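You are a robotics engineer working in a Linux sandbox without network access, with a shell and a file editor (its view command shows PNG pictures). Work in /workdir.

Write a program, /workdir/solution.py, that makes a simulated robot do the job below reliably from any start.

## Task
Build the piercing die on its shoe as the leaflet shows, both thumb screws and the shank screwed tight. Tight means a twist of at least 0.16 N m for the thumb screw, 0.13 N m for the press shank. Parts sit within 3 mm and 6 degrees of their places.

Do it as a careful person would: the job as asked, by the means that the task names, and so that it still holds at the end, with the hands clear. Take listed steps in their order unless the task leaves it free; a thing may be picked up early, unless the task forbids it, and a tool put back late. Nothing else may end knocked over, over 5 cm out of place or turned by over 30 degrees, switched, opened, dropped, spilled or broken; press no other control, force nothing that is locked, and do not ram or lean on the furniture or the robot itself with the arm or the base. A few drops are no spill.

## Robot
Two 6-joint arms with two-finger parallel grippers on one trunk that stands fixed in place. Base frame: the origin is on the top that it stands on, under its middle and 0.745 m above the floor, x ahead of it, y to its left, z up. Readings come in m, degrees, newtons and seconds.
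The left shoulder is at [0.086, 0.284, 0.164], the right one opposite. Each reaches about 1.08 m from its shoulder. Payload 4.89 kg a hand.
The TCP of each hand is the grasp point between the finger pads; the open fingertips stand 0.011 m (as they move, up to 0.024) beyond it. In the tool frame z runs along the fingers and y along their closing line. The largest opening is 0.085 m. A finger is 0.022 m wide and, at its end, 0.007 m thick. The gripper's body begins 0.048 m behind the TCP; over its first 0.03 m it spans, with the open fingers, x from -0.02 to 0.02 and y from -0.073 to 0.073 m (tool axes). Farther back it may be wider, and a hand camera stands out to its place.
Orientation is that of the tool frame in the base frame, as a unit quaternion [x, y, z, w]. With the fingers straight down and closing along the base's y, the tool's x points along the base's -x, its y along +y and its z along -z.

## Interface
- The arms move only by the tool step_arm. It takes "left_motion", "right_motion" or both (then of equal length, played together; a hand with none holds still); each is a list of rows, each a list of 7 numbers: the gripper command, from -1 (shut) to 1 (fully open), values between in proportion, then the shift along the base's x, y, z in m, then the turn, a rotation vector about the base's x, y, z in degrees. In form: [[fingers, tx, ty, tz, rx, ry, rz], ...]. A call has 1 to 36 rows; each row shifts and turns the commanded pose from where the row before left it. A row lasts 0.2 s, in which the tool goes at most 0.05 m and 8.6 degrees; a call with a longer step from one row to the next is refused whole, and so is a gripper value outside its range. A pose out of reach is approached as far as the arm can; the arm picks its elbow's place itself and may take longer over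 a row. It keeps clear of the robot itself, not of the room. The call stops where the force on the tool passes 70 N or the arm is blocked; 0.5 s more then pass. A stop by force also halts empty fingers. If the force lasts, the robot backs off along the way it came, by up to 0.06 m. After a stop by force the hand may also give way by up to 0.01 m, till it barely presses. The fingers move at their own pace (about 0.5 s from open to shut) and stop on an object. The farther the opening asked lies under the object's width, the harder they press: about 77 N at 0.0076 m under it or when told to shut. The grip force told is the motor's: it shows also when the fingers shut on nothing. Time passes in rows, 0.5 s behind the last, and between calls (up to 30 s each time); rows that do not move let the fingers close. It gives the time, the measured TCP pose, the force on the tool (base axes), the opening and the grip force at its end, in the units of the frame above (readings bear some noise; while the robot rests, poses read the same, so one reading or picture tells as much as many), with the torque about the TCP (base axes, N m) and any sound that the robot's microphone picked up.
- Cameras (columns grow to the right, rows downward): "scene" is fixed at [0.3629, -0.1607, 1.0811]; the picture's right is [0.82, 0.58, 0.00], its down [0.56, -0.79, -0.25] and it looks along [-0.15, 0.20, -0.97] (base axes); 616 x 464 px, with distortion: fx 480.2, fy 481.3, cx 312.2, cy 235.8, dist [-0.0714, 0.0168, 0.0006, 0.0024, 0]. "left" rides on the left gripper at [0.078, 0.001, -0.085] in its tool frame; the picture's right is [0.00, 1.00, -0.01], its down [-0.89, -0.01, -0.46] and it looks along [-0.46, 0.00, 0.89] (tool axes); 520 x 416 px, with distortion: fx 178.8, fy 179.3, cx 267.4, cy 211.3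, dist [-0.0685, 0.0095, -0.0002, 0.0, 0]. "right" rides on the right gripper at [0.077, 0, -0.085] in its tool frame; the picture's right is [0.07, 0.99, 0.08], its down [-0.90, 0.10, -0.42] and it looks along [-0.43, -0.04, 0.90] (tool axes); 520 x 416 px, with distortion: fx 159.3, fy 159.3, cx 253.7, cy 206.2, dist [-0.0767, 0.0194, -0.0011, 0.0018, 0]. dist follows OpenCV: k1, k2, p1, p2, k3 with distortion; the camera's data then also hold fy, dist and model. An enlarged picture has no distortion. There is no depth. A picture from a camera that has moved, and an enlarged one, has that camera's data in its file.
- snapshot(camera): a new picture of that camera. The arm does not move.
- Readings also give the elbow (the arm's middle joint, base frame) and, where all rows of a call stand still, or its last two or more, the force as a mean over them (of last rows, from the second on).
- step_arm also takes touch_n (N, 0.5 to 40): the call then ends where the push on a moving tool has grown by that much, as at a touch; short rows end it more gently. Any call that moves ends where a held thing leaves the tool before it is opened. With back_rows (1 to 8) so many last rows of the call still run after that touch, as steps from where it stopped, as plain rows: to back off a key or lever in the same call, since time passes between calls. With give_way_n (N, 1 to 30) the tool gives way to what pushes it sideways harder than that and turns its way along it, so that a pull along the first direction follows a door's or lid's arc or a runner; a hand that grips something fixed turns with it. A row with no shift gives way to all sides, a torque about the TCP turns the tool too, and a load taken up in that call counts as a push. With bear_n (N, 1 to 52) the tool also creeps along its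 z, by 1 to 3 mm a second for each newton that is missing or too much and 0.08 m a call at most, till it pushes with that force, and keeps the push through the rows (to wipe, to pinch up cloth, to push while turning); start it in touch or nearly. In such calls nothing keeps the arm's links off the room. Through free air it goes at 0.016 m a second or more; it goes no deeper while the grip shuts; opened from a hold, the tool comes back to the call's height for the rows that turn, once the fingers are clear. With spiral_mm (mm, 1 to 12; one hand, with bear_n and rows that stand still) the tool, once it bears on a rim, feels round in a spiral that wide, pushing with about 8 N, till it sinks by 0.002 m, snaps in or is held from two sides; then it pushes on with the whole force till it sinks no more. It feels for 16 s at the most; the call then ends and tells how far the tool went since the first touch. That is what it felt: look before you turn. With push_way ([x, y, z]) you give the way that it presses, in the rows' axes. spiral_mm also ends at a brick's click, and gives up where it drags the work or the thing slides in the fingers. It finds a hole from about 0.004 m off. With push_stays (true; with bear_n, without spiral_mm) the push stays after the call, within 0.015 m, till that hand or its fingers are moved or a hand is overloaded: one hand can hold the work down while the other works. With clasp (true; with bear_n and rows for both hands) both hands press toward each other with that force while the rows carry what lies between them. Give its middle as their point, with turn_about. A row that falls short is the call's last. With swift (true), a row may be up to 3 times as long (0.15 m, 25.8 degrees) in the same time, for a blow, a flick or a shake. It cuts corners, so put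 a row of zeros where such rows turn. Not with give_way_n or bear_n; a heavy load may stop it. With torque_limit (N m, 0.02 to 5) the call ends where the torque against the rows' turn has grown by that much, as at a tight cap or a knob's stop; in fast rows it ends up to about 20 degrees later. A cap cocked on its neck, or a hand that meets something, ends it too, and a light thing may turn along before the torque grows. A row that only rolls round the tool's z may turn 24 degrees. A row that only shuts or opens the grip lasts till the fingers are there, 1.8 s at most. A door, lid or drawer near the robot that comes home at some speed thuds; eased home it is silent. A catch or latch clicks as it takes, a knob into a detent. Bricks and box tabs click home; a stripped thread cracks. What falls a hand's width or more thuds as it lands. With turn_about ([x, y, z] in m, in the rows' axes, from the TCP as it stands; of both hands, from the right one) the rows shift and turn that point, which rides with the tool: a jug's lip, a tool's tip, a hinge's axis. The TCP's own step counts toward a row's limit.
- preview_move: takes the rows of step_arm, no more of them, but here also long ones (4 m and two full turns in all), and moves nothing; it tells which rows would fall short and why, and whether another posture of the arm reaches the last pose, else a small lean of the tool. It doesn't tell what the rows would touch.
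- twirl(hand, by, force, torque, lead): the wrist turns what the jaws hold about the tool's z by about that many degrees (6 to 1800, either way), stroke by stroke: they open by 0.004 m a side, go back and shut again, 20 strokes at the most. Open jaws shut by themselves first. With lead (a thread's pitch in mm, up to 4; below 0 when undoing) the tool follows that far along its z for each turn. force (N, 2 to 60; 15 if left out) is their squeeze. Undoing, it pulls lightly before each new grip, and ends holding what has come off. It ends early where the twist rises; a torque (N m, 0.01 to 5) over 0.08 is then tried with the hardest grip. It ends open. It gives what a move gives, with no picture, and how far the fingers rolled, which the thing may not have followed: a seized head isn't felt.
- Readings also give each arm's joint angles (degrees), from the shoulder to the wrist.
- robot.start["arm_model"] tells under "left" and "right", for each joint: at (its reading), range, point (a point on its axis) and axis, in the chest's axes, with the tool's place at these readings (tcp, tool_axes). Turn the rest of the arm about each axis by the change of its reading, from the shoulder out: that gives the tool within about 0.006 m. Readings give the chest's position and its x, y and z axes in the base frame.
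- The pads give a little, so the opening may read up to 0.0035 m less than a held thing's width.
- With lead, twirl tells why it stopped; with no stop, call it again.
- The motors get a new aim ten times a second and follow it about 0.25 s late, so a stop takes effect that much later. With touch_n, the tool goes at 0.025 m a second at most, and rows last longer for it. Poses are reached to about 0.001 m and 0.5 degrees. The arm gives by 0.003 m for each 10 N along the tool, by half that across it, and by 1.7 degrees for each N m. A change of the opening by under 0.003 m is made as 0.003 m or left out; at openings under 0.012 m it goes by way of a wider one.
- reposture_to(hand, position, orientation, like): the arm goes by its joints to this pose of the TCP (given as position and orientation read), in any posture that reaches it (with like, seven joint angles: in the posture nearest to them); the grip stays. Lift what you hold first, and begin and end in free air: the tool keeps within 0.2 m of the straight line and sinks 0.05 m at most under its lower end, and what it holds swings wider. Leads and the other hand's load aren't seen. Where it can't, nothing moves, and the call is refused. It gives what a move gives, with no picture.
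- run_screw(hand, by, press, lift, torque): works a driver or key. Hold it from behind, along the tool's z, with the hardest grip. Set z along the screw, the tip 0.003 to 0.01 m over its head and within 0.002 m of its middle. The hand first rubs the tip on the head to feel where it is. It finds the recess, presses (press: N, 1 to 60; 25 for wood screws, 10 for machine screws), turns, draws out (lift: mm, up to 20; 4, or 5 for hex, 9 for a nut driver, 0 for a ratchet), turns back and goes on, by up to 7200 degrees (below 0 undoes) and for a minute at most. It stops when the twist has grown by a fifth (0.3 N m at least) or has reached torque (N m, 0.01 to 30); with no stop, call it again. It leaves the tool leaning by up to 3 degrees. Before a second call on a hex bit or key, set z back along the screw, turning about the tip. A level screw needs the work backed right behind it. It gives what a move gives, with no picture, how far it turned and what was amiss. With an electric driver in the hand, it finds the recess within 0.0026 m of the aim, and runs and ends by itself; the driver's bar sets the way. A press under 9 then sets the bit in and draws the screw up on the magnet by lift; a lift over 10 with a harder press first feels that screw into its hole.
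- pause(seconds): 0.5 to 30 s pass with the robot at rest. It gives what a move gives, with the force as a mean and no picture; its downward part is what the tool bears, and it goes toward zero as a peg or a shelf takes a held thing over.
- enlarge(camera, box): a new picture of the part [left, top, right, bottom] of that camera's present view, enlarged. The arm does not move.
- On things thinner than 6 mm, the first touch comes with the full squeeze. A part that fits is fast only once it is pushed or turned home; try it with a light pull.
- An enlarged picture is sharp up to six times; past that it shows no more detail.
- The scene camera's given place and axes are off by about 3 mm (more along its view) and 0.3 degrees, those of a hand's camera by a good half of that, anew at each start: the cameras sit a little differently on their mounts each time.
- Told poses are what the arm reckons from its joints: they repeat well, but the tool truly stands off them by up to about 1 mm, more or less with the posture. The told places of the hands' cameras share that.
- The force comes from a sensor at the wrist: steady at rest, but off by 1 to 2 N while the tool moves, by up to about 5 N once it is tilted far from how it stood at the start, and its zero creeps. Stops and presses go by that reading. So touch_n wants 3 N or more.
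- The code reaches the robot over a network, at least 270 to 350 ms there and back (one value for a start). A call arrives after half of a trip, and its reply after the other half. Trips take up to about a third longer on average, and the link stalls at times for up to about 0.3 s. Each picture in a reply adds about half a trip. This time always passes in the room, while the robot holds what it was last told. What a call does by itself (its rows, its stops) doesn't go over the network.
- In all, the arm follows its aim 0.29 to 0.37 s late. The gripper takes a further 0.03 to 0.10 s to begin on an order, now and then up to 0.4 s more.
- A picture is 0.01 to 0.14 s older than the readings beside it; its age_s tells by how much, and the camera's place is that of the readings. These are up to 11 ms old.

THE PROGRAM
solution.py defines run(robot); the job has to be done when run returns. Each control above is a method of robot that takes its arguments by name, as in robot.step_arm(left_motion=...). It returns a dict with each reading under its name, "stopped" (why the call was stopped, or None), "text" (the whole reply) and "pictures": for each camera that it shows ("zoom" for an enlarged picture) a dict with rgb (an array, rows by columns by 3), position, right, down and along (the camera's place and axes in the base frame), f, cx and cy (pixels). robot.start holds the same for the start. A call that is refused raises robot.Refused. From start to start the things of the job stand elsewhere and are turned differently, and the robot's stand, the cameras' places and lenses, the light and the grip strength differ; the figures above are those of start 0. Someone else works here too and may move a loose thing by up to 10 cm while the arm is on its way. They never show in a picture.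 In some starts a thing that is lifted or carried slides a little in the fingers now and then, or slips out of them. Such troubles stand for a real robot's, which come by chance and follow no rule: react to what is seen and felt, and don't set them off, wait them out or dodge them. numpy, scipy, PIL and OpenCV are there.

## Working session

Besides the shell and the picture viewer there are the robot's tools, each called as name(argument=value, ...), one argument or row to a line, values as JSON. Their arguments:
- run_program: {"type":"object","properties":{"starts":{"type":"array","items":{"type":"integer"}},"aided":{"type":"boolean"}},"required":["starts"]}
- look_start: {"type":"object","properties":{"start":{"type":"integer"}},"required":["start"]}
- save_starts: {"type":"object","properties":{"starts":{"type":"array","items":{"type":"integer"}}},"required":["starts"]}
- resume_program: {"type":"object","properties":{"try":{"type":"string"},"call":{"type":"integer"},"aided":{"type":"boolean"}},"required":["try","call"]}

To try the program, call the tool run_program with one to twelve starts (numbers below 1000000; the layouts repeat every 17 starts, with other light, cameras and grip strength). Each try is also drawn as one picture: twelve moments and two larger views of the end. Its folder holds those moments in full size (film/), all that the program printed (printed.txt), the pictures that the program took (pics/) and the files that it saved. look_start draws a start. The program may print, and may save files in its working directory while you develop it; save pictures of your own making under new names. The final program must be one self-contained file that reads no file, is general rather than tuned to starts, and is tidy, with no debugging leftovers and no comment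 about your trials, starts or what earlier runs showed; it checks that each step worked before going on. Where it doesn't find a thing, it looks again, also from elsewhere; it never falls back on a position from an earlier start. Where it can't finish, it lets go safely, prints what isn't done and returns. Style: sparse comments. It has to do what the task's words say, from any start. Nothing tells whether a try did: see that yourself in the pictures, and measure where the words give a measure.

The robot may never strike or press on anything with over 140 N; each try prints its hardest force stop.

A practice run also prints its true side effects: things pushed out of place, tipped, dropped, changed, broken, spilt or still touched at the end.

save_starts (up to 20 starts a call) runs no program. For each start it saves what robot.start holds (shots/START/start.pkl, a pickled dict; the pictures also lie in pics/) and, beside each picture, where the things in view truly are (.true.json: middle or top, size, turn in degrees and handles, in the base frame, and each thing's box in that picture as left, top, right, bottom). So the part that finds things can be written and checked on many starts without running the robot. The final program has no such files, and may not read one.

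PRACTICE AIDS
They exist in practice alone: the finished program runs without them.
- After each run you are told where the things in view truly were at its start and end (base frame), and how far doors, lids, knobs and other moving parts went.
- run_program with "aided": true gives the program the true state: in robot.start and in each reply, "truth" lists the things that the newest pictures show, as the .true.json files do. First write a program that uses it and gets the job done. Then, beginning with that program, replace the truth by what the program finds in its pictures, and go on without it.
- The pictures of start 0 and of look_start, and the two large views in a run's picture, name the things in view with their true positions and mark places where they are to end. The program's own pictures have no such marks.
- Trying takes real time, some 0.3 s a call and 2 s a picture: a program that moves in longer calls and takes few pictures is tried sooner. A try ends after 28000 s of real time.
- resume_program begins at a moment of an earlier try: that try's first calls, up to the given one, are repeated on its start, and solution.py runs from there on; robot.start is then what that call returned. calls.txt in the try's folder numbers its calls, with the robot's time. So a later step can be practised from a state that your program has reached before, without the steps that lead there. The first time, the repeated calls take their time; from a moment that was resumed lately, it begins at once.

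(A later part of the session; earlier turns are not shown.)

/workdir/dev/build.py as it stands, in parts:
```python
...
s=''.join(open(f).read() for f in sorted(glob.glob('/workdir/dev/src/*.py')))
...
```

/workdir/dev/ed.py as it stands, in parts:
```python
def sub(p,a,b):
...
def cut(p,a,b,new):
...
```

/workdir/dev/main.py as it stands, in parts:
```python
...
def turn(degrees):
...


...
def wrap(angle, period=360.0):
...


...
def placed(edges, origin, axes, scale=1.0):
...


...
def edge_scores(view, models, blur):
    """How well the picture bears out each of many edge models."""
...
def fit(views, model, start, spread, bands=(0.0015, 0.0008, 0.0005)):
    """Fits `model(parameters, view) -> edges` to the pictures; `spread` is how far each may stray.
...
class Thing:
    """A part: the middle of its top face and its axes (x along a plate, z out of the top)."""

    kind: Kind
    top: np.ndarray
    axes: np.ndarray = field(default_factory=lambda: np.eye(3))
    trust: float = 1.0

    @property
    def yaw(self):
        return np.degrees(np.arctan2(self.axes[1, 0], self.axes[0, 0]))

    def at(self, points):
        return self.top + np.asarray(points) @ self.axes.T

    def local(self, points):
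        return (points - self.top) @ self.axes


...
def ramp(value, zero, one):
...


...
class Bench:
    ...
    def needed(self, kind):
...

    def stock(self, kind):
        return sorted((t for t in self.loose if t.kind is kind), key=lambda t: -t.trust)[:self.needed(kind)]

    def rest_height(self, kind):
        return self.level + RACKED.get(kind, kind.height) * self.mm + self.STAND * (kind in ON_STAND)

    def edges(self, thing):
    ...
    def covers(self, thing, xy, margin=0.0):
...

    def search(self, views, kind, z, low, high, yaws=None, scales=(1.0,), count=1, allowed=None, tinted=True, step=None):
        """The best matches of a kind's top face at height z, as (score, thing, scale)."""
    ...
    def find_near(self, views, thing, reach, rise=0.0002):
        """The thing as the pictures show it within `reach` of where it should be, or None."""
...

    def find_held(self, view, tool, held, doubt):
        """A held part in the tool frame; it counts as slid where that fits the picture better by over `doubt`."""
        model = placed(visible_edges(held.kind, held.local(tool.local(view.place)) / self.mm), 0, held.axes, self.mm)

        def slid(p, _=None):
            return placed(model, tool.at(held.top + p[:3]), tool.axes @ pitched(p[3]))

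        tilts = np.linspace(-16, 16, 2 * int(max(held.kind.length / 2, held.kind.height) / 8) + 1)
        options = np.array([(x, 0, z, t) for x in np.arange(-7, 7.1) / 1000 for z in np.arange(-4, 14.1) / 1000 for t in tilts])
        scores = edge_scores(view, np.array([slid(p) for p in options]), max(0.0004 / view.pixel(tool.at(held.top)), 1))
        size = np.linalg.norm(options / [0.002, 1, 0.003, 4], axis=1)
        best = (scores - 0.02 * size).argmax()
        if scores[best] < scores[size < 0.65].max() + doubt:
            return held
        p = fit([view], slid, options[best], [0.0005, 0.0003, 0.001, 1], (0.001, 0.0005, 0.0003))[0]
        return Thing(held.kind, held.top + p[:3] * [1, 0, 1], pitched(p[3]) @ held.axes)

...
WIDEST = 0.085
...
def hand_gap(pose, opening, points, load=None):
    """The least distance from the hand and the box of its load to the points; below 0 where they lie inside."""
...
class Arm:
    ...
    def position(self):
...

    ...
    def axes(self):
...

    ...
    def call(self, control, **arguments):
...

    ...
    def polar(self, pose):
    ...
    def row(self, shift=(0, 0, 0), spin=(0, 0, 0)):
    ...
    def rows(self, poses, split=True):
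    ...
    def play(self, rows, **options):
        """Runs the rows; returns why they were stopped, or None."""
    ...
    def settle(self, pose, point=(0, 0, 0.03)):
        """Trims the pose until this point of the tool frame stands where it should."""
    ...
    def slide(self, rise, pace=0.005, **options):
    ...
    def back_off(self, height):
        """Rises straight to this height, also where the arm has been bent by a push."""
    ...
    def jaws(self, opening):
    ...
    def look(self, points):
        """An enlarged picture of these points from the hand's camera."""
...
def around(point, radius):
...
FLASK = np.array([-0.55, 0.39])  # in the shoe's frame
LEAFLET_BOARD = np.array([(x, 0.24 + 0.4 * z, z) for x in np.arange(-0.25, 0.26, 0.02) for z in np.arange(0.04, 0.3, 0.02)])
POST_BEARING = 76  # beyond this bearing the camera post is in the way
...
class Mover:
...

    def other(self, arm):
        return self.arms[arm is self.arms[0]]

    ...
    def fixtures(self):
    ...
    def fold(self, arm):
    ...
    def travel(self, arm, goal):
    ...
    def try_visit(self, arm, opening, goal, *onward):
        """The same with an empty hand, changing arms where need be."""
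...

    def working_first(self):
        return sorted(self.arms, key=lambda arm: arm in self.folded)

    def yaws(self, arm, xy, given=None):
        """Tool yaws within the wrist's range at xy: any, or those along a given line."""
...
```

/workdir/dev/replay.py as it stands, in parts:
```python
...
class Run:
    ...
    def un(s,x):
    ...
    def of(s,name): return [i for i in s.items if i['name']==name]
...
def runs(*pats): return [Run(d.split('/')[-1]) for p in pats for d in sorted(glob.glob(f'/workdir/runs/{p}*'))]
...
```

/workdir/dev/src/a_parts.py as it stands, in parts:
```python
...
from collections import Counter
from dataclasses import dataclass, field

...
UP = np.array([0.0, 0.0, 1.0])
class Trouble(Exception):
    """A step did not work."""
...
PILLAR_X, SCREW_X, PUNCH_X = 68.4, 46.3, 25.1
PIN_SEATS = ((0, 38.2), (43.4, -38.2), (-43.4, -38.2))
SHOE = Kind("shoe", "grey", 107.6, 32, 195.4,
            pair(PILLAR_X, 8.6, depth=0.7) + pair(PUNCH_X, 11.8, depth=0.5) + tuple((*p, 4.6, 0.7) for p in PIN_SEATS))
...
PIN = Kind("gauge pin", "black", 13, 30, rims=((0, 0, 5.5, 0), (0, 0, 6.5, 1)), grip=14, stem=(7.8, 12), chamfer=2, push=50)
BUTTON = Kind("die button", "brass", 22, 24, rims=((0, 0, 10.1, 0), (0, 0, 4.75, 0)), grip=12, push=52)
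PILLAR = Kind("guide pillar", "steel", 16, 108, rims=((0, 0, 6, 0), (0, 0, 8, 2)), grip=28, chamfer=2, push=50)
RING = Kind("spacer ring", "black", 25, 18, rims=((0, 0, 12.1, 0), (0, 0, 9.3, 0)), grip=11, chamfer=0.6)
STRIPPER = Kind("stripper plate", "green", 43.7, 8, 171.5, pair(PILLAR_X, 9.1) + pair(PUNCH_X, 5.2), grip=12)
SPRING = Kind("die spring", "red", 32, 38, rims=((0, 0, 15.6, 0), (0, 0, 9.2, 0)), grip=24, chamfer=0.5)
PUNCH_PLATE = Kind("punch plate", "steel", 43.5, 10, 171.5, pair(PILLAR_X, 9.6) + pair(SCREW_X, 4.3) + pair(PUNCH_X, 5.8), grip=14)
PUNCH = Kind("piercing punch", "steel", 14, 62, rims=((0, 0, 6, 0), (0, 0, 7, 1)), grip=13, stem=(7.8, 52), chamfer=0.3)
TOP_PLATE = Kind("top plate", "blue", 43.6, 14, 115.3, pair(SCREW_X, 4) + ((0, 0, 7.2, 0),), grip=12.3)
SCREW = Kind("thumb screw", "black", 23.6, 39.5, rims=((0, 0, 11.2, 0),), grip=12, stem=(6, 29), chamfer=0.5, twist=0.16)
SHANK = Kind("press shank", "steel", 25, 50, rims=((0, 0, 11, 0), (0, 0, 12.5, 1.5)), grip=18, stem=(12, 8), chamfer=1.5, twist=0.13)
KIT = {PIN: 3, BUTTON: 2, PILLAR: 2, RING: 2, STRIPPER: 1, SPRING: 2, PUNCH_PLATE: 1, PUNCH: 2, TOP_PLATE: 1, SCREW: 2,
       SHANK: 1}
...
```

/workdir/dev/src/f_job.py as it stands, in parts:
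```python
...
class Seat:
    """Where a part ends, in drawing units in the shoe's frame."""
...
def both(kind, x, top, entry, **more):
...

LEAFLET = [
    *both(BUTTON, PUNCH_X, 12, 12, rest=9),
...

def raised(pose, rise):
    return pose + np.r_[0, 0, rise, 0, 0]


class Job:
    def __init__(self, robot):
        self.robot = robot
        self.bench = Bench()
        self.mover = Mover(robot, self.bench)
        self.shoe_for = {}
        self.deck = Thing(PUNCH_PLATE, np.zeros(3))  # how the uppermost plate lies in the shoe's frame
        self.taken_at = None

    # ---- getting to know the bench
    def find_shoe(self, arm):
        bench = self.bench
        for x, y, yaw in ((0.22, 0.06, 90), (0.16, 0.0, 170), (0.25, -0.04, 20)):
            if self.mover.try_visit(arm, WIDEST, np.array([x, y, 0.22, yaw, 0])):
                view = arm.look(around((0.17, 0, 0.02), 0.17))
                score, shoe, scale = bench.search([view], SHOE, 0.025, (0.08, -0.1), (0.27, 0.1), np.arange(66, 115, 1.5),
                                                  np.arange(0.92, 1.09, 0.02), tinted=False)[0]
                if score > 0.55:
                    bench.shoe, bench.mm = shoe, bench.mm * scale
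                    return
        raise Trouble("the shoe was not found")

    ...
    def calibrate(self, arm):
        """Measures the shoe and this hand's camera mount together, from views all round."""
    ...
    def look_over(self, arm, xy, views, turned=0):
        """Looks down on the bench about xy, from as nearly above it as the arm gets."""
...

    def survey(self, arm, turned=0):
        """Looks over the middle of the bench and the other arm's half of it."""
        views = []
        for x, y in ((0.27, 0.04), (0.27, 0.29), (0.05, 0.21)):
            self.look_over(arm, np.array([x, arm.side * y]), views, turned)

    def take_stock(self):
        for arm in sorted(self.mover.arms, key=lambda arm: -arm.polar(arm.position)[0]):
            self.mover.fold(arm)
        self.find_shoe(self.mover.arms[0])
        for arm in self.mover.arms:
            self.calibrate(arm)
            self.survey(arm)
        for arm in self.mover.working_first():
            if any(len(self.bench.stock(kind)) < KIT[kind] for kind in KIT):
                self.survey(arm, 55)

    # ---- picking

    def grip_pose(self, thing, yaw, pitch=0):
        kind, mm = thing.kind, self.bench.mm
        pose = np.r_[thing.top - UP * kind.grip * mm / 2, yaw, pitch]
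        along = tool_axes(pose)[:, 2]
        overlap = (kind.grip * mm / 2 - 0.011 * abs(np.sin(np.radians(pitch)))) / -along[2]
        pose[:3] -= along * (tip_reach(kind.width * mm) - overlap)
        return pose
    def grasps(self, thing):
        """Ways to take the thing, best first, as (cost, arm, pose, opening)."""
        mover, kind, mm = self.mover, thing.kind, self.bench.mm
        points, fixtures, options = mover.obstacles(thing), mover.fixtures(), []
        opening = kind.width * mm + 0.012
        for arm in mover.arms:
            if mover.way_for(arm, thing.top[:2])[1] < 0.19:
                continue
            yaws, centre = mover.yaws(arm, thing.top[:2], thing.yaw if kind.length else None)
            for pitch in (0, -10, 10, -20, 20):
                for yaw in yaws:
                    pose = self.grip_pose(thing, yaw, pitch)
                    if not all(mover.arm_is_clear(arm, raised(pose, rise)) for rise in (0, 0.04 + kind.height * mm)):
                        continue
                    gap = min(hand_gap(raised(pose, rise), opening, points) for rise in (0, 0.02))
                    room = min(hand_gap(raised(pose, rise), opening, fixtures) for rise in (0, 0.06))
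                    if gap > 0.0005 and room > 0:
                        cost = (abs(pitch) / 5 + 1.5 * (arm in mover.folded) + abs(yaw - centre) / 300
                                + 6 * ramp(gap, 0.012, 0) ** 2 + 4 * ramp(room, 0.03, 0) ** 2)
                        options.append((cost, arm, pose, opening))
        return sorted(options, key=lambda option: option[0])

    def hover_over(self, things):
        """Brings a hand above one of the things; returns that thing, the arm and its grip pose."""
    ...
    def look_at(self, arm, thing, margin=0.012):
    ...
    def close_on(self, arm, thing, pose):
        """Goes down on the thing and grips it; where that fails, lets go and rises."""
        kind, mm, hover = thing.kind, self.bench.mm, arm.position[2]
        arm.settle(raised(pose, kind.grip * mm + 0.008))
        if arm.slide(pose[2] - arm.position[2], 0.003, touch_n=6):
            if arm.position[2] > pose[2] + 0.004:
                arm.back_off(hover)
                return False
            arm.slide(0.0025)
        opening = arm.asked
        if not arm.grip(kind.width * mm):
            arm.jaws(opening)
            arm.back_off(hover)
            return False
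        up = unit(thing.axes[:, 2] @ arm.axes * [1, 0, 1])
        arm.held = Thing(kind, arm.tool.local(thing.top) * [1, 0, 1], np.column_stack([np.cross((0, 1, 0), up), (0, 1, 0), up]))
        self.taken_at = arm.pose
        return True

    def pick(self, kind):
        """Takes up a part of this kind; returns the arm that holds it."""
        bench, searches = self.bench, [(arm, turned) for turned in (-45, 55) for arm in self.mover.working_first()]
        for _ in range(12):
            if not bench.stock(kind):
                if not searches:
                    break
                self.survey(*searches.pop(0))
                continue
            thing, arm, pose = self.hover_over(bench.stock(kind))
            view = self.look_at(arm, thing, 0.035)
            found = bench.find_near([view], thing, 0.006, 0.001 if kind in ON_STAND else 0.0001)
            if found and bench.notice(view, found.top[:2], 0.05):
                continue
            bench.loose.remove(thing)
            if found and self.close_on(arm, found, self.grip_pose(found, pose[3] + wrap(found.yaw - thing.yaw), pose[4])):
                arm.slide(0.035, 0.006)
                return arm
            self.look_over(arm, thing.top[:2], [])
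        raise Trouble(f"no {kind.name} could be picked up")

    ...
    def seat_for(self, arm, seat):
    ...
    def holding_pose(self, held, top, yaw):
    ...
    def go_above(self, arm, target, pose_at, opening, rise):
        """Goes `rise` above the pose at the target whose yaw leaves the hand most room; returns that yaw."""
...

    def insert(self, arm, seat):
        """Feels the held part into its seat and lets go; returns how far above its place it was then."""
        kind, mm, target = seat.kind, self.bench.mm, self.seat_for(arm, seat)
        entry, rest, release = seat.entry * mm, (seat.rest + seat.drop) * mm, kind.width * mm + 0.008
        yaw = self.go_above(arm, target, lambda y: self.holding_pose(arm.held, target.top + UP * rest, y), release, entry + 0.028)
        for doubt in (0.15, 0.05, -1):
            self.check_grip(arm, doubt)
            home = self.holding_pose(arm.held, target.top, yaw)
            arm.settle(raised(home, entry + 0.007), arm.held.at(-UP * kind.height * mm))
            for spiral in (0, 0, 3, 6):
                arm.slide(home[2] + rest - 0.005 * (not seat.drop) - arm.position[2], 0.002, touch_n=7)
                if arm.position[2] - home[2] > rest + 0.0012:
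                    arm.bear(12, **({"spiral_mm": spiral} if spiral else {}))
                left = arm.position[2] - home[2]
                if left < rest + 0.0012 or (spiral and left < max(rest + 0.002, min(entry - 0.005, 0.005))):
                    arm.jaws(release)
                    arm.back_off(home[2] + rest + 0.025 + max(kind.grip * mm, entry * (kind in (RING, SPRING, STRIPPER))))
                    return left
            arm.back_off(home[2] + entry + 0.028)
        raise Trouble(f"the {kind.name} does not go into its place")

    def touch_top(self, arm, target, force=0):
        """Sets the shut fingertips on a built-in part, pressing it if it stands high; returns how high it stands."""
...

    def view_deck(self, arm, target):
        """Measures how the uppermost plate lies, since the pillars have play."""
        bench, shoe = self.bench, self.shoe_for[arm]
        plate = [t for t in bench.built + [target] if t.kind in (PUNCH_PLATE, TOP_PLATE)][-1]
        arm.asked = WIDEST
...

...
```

View /workdir/dev/t.png

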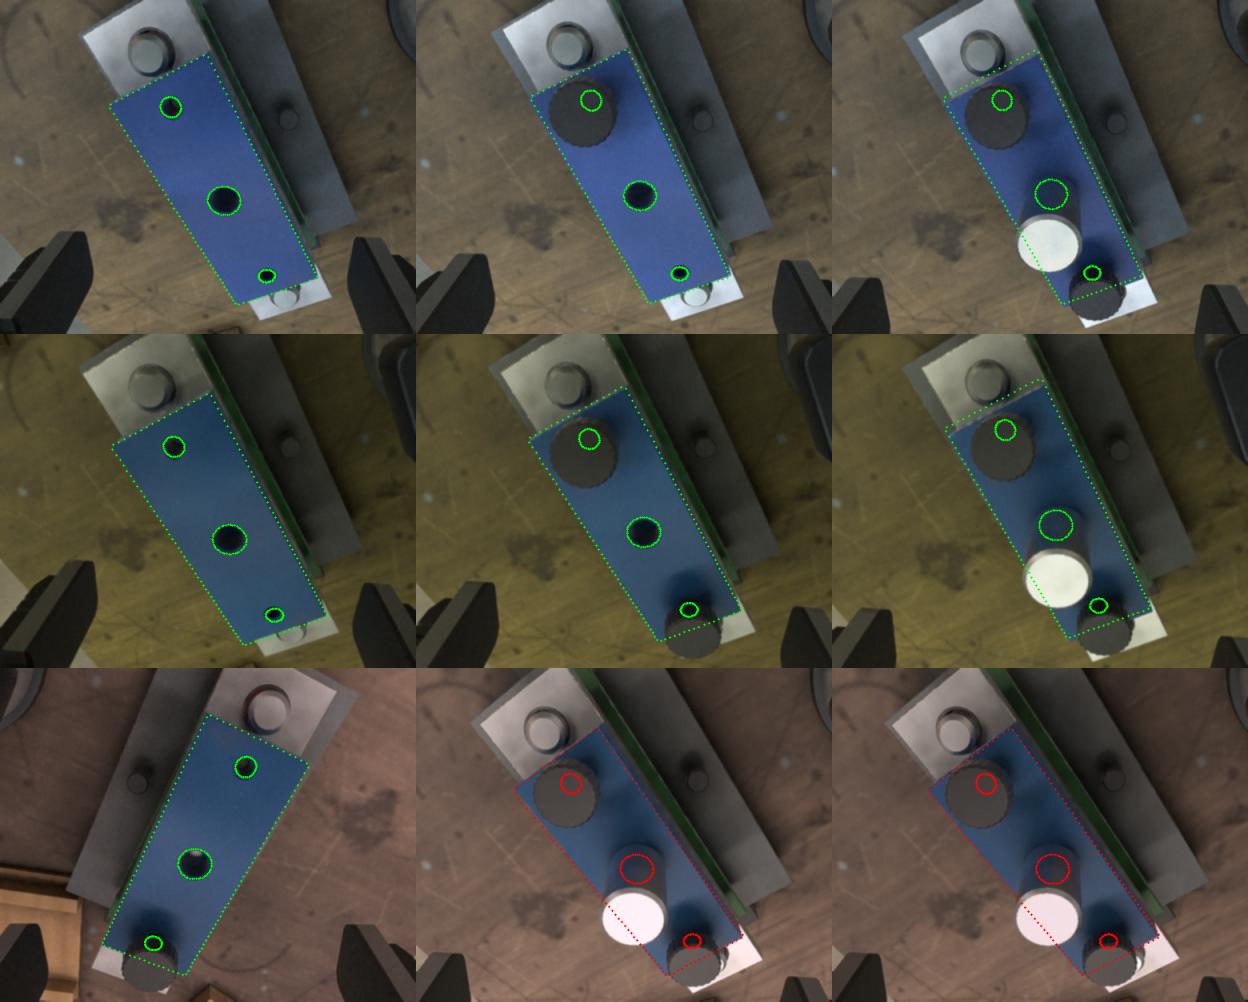

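```bash
cd /workdir; python3 dev/slides.py 015 2>&1 | tail -12; cat > /tmp/e2.py <<'E'
exec(open('/workdir/dev/ed.py').read())
sub('e_move.py','(x, 0.24 + 0.4 * z, z)','(x, 0.27 + 0.4 * z, z)')
sub('f_job.py','4 * ramp(room, 0.03, 0) ** 2','5 * ramp(room, 0.045, 0) ** 2')
sub('e_move.py','''    def working_first(self):
        return sorted(self.arms, key=lambda arm: arm in self.folded)

''','')
sub('e_move.py','''    def other(self, arm):''','''    @property
    def working(self):
        return min(self.arms, key=lambda arm: arm in self.folded)

    def other(self, arm):''')
sub('c_find.py','''    def find_held(self''','''    def find_built(self, view, plate):
        """A built-in plate, by the edges that no other part hides and by the shank's top; None if it isn't seen."""
        edges, above = self.edges(plate), [t for t in self.built if t.top[2] > plate.top[2] + 0.003]
        for thing in above:
            sight = view.place - edges[:, :3]
            passing = edges[:, :3] + np.linspace(0, thing.top[2] - plate.top[2], 5)[:, None, None] * sight / sight[:, 2:]
            edges = edges[~self.covers(thing, passing[..., :2]).any(0)]
        shanks = [self.edges(Thing(SHANK, np.r_[plate.top[:2], t.top[2]])) for t in above if t.kind is SHANK]
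        model = np.vstack([edges] + shanks) - np.r_[plate.top, 0, 0, 0]

        def moved(p, _=None):
            return placed(model, plate.top + (p[0], p[1], 0), turn(p[2]))

        steps = np.arange(-4.8, 4.9, 0.8)
        options = np.array([(x / 1000, y / 1000, yaw) for x in steps for y in steps for yaw in steps])
        best = options[edge_scores(view, np.array([moved(p) for p in options]), 1.5).argmax()]
        p, support = fit([view], moved, best, [0.001, 0.001, 1], (0.001, 0.0005))
        return Thing(plate.kind, plate.top + (p[0], p[1], 0), turn(p[2]) @ plate.axes) if support > 0.3 else None

    def find_held(self''')
sub('c_find.py','''        return sorted((t for t in self.loose if t.kind is kind), key=lambda t: -t.trust)[:self.needed(kind)]
''','''        return sorted((t for t in self.loose if t.kind is kind), key=lambda t: -t.trust)[:self.needed(kind)]

    def missing(self):
        return [kind for kind in KIT if len(self.stock(kind)) < self.needed(kind)]
''')
cut('f_job.py','LEAFLET = [','def raised','''PUNCH_PLATE_SEAT, TOP_PLATE_SEAT = Seat(PUNCH_PLATE, 0, 0, 74, 18), Seat(TOP_PLATE, 0, 0, 88, 10)
LEAFLET = [
    both(BUTTON, PUNCH_X, 12, 12, rest=9) + [Seat(PIN, x, y, 17.6, 12.4) for x, y in PIN_SEATS],
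    both(PILLAR, PILLAR_X, 82, 26),
    both(RING, PILLAR_X, 18, 82, drop=5),
    [Seat(STRIPPER, 0, 0, 26, 64, drop=5)],
    both(SPRING, PILLAR_X, 64, 56),
    [PUNCH_PLATE_SEAT],
    both(PUNCH, PUNCH_X, 84, 52, drop=4.5),
    [TOP_PLATE_SEAT],
    both(SCREW, SCREW_X, 108, 19.5, rest=5.5),
    [Seat(SHANK, 0, 0, 130, 8, rest=7)],
]


''')
sub('f_job.py','''        self.taken_at = None
''','''        self.taken = None  # the held part as it stood
        self.fitted = {}
        self.tight = set()
''')
sub('f_job.py','self.taken_at = arm.pose','self.taken = thing')
cut('f_job.py','        for x, y, yaw in ((0.22, 0.06, 90)','                if score > 0.55','''        for y, yaw in ((0, 60), (0.13, 60), (-0.13, 20), (0, -20)):
            if self.mover.try_visit(arm, WIDEST, np.r_[(0.2, y, 0.22) + 0.05 * turn(yaw)[:, 0], yaw, 0]):
                view = arm.look(around((0.18, y, 0.02), 0.18))
                score, shoe, scale = bench.search([view], SHOE, 0.025, (0.08, y - 0.1), (0.3, y + 0.1), np.arange(66, 115, 1.5),
                                                  np.arange(0.92, 1.09, 0.02), tinted=False)[0]
''')
cut('f_job.py','    def survey(self','    # ---- picking','''    def survey(self, arm, turned=0):
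        """Looks over the middle of the bench and the other arm's half of it; a turned survey goes farther out."""
        views = []
        for x, y in [(0.27, 0.04), (0.27, 0.29)] + [(0.32, 0.5)] * bool(turned) + [(0.05, 0.21)]:
            self.look_over(arm, np.array([x, arm.side * y]), views, turned)

    def search_again(self):
        """Looks for missing parts from other places."""
        mover = self.mover
        for turned in (55, -45):
            for arm in (mover.working, mover.other(mover.working)):
                if self.bench.missing():
                    self.survey(arm, turned)

    def take_stock(self):
        for arm in sorted(self.mover.arms, key=lambda arm: -arm.polar(arm.position)[0]):
            self.mover.fold(arm)
        self.find_shoe(self.mover.arms[0])
        for arm in self.mover.arms:
            self.calibrate(arm)
            self.survey(arm)
        self.search_again()

''')
cut('f_job.py','    def pick(self','            view = self.look_at(arm, thing, 0.035)','''    def pick(self, kind):
        """Takes up a part of this kind, first any that is in the way on the shoe; returns the arm that holds it."""
        bench = self.bench
        for _ in range(8):
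            if not bench.stock(kind):
                self.search_again()
            stock = bench.stock(kind)
            if not stock:
                raise Trouble(f"no {kind.name} was found")
            thing, arm, pose = self.hover_over([t for t in stock if bench.covers(bench.shoe, t.top[:2])] or stock)
''')
cut('f_job.py','    def insert(self','        entry, rest, release','''    def insert(self, arm, seat, target):
        """Feels the held part into its seat and lets go; returns how far above its place it was then."""
        kind, mm = seat.kind, self.bench.mm
''')
cut('f_job.py','    def view_deck(self',None,'''    def view_deck(self):
        """Measures how the uppermost plate lies, since the pillars have play; returns whether it was seen."""
        bench, arm = self.bench, self.mover.working
        shoe = self.shoe_for[arm]
        plate = self.seat_for(arm, TOP_PLATE_SEAT if TOP_PLATE_SEAT in self.fitted else PUNCH_PLATE_SEAT)
        height = max(t.top[2] for t in bench.built) + 0.04
        for yaw in shoe.yaw - 90 + arm.side * np.array([0, 40]):
            if self.mover.try_visit(arm, WIDEST, np.r_[plate.top[:2] + 0.07 * turn(yaw)[:2, 0], height, yaw, 0]):
                found = bench.find_built(self.look_at(arm, plate), plate)
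                if found:
                    self.deck = Thing(plate.kind, shoe.local(found.top) * [1, 1, 0], shoe.axes.T @ found.axes)
                    return True
        return False

    def fit_part(self, seat):
        """Builds a part in and makes sure that it sits; one that stands high counts as loose again."""
        bench, kind = self.bench, seat.kind
        if PUNCH_PLATE_SEAT in self.fitted:
            self.view_deck()
        arm = self.pick(kind)
        target = self.seat_for(arm, seat)
        left = self.insert(arm, seat, target)
        bench.loose.append(target)
        threaded = kind in (RING, SPRING) or kind.twist
        if not threaded and not (left < 0.0015 and kind is not BUTTON and bench.find_near([self.look_at(arm, target)], target, 0.0025)):
            height = self.touch_top(arm, target, kind.push)
            if abs(height) > 0.002:
                target.top[2] += height
                raise Trouble(f"the {kind.name} does not sit in its place")
        bench.loose.remove(target)
        bench.built.append(target)
        self.fitted[seat] = target

    # ---- screwing

    def turn_in(self, seat, degrees):
        """Turns a set-in part by about so much, or till it is tight; returns whether it is."""
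        kind, mover, mm = seat.kind, self.mover, self.bench.mm
        self.view_deck()
        arm = mover.working
        target, opening = self.seat_for(arm, seat), kind.width * mm + 0.009
        rise = self.touch_top(arm, target)
        if not -0.003 < rise < seat.rest * mm + 0.006:
            self.bench.built.remove(self.fitted.pop(seat))
            self.bench.loose.append(Thing(kind, target.top + UP * rise))
            raise Trouble(f"the {kind.name} does not stand in its thread")
        yaws = mover.yaws(arm, target.top[:2])[0]
        clear = yaws[[hand_gap(self.grip_pose(target, yaw), opening, mover.fixtures()) > 0.025 for yaw in yaws]]
        sweep = max(np.split(clear, np.flatnonzero(np.diff(clear) > 15) + 1), key=len)[-25:][::np.sign(degrees)]
        home, stroke, stops = self.grip_pose(target, sweep[-1]), float(sweep[-1] - sweep[0]), 0
        torque = kind.twist + 0.14 if degrees > 0 else 0.8
        arm.asked = opening
        mover.travel(arm, raised(home, rise + kind.grip * mm + 0.02))
        arm.settle(raised(home, rise + kind.grip * mm + 0.008))
        if not arm.slide(home[2] + rise - arm.position[2], 0.004, touch_n=6):
            for _ in range(int(degrees / stroke) + 1):
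                reply = arm.call("twirl", hand=arm.name, by=stroke, force=15, torque=torque, lead=float(np.copysign(1.5, stroke)))
                stops = stops + 1 if "torque asked" in reply["text"] else 0
                if stops == 2:
                    break
                rise = np.clip(arm.position[2] - home[2], 0, rise + 0.002 * (degrees < 0))
                arm.settle(raised(home, rise))
        arm.jaws(opening)
        arm.back_off(home[2] + rise + kind.grip * mm + 0.025)
        return stops == 2

    def tighten(self, seat):
        """Screws a part down; one that jams above the plate is undone for another try."""
        if seat not in self.fitted:
            self.fit_part(seat)
        if not self.turn_in(seat, 3200):
            raise Trouble(f"the {seat.kind.name} does not get tight")
        arm = self.mover.working
        if abs(self.touch_top(arm, self.seat_for(arm, seat))) > 0.002:
            self.turn_in(seat, -900)
            raise Trouble(f"the {seat.kind.name} jams in its thread")
        self.tight.add(seat)

    def centre_deck(self):
        """Sets the finished stack upright within the play of its pillars."""
        arm, mm = self.mover.working, self.bench.mm
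        ends = np.array([(-PILLAR_X, 0, 0), (PILLAR_X, 0, 0)]) * mm
        for _ in range(4):
            if not self.view_deck() or np.linalg.norm(self.deck.at(ends) - ends, axis=1).max() < 0.0013:
                break
            plate, shoe = self.seat_for(arm, TOP_PLATE_SEAT), self.shoe_for[arm]
            opening = arm.asked = TOP_PLATE.width * mm + 0.012
            yaw = self.go_above(arm, plate, lambda y: self.grip_pose(plate, y), opening, 0.075)
            height = arm.position[2]
            if self.close_on(arm, plate, self.grip_pose(plate, yaw)):
                goal = self.holding_pose(arm.held, shoe.top, yaw + wrap(shoe.yaw - plate.yaw))
                arm.held = None
                arm.play(arm.rows([np.r_[goal[:2], arm.position[2], goal[3], 0]]) + [arm.row()])
                arm.jaws(opening)
                arm.back_off(height)

    # ---- the whole

    def clear_up(self):
        """Puts a held part back where it was taken, and lifts the open hand clear."""
        arm = self.mover.working
        if arm.held:
            try:
                self.insert(arm, Seat(self.taken.kind, 0, 0, 0, entry=15), self.taken)
                self.bench.loose.append(self.taken)
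            except Trouble:
                if arm.held:
                    arm.slide(self.bench.level - arm.position[2], 0.004, touch_n=7)
        if arm not in self.mover.folded:
            arm.jaws(min(arm.opening + 0.008, WIDEST))
            arm.back_off(0.2)

    def persist(self, step, *arguments):
        for tries_left in (3, 2, 1, 0):
            try:
                return step(*arguments)
            except (Trouble, self.robot.Refused) as trouble:
                self.clear_up()
                if not tries_left:
                    raise
                print(f"Trying again: {trouble}.")

    def build(self):
        self.persist(self.take_stock)
        for seats in LEAFLET:
            for seat in seats:
                self.persist(self.fit_part, seat)
            if seats[0].kind.twist:
                for seat in seats[1:]:  # every thread is started before the first clamps the plate
                    self.persist(self.turn_in, seat, 600)
                for seat in seats:
                    self.persist(self.tighten, seat)
        self.persist(self.centre_deck)

    def undone(self):
        seats = [s for seats in LEAFLET for s in seats if s not in (self.tight if s.kind.twist else self.fitted)]
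        return ", ".join(f"{count} x {name}" for name, count in Counter(s.kind.name for s in seats).items())


def run(robot):
    job = Job(robot)
    try:
        job.build()
    except (Trouble, robot.Refused) as trouble:
        print(f"Stopped: {trouble}.")
    print(f"Not done: {job.undone()}." if job.undone() else "The die is built and screwed tight.")
    with suppress(Trouble, robot.Refused):
        job.clear_up()
        job.mover.fold(job.mover.working)
''')
sub('f_job.py','''        kind, mover, mm = seat.kind, self.mover, self.bench.mm
        self.view_deck()
''','''        kind, mover, mm = seat.kind, self.mover, self.bench.mm
        if seat not in self.fitted:
            self.fit_part(seat)
        self.view_deck()
''')
sub('f_job.py','''        if seat not in self.fitted:
            self.fit_part(seat)
        if not self.turn_in''','''        if not self.turn_in''')
sub('a_parts.py','from dataclasses','from contextlib import suppress\nfrom dataclasses')
E
python3 /tmp/e2.py; echo "find_shoe feel_shoe calibrate survey look_over hover_over pick close_on insert touch_top view_deck turn_in tighten fit_part centre_deck clear_up take_stock" > dev/hook_job.txt; echo "update find_near find_held notice find_built" > dev/hook_keep.txt; python3 dev/build.py; grep -n "working_first" dev/src/*.py; python3 -m pyflakes dev/main.py 2>&1 | head
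```

```text
015_start22 []
015_start27 []
015_start29 []
015_start30 []
015_start31 []
015_start32 []
015_start33 []
015_start34 []
015_start35 []
015_start36 []
python3.13: No module named pyflakes
```

```bash
cd /workdir; cat > /tmp/v.py <<'E'
exec(open('/workdir/dev/replay.py').read())
for R in runs('015'):
    F=[i for i in R.of('find_near') if i['args'][1][1] in('top plate','punch plate') and i['args'][2]==0.005]
    o=''
    for it in F:
        b=R.bench(it); v,p,_=R.un(it['args']); t=time.time(); r=b.find_built(v[0],p)
        o+=' (%.1f %.1f %.1f)'%(*b.shoe.local(r.top)[:2]*1e3,wrap(r.yaw-b.shoe.yaw,180)) if r else ' None'
    print(R.name,o)
print(time.time()-t)
E
python3 /tmp/v.py
```

```text
015_start22  (0.0 -0.7 0.2) (0.1 -0.6 0.2) (0.4 -0.3 0.2) (-0.1 -0.7 1.0) (-0.9 0.4 0.9) (0.3 -0.8 1.7) (-1.4 -0.4 0.3) (1.0 0.0 -0.0)
015_start27 
015_start29  (-0.1 -0.1 -0.0) (-0.6 0.2 -0.3) (-1.3 -0.2 -0.1) (-1.7 0.7 -0.3) (-1.7 1.7 -0.9) (-0.1 0.6 -1.8) (-0.9 0.4 -2.8) (0.2 0.1 -0.2) (1.5 0.3 0.4)
015_start30 
015_start31  (-0.3 -0.5 -0.1) (-0.2 -0.8 -0.0) (-0.7 -0.6 0.1) (0.4 -0.5 -0.1) (-1.2 1.4 0.2) (0.3 0.1 -0.1) (-0.2 0.4 -1.3) (2.0 0.3 0.2)
015_start32  (-1.0 -0.3 -0.0) (-0.8 -0.9 0.1) (-0.4 -1.5 -0.0) (-1.4 -1.6 -0.4) (-0.2 0.8 2.1)
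015_start33  (0.7 -0.5 -0.1) (0.8 -0.5 -0.1) (1.2 -0.6 -0.1) (0.7 -0.9 -0.2) (0.7 0.1 -0.1) (1.5 0.3 -1.5) (0.3 0.3 -3.0) (0.7 -0.1 -0.5) (1.7 -0.3 -0.4) (1.3 -0.1 -0.2)
015_start34  (-0.4 0.1 -0.9) (0.4 -0.3 -0.8) (0.8 -0.3 -0.8) (1.0 -0.9 -0.9) (0.2 -0.5 -1.2) (0.3 -2.3 -0.7) (-1.0 -0.4 -0.8) (1.1 -0.0 -0.9)
015_start35  (-0.4 -0.4 -0.6) (-1.3 -0.2 -0.8) (-2.0 0.1 -0.7) (-0.2 -0.3 -0.8) (0.4 0.8 -0.4) (0.5 -0.1 -0.8) (-0.8 0.4 -2.9) (0.7 0.3 -0.3)
015_start36  (0.5 -0.1 -0.0) (-0.3 0.3 -0.2) (-0.5 0.2 -0.2) (0.3 -0.7 -0.4) (0.2 0.2 1.3) (0.3 -2.2 0.6) (-0.7 0.2 -1.3) (-0.9 0.0 -0.8)
0.10376715660095215
```

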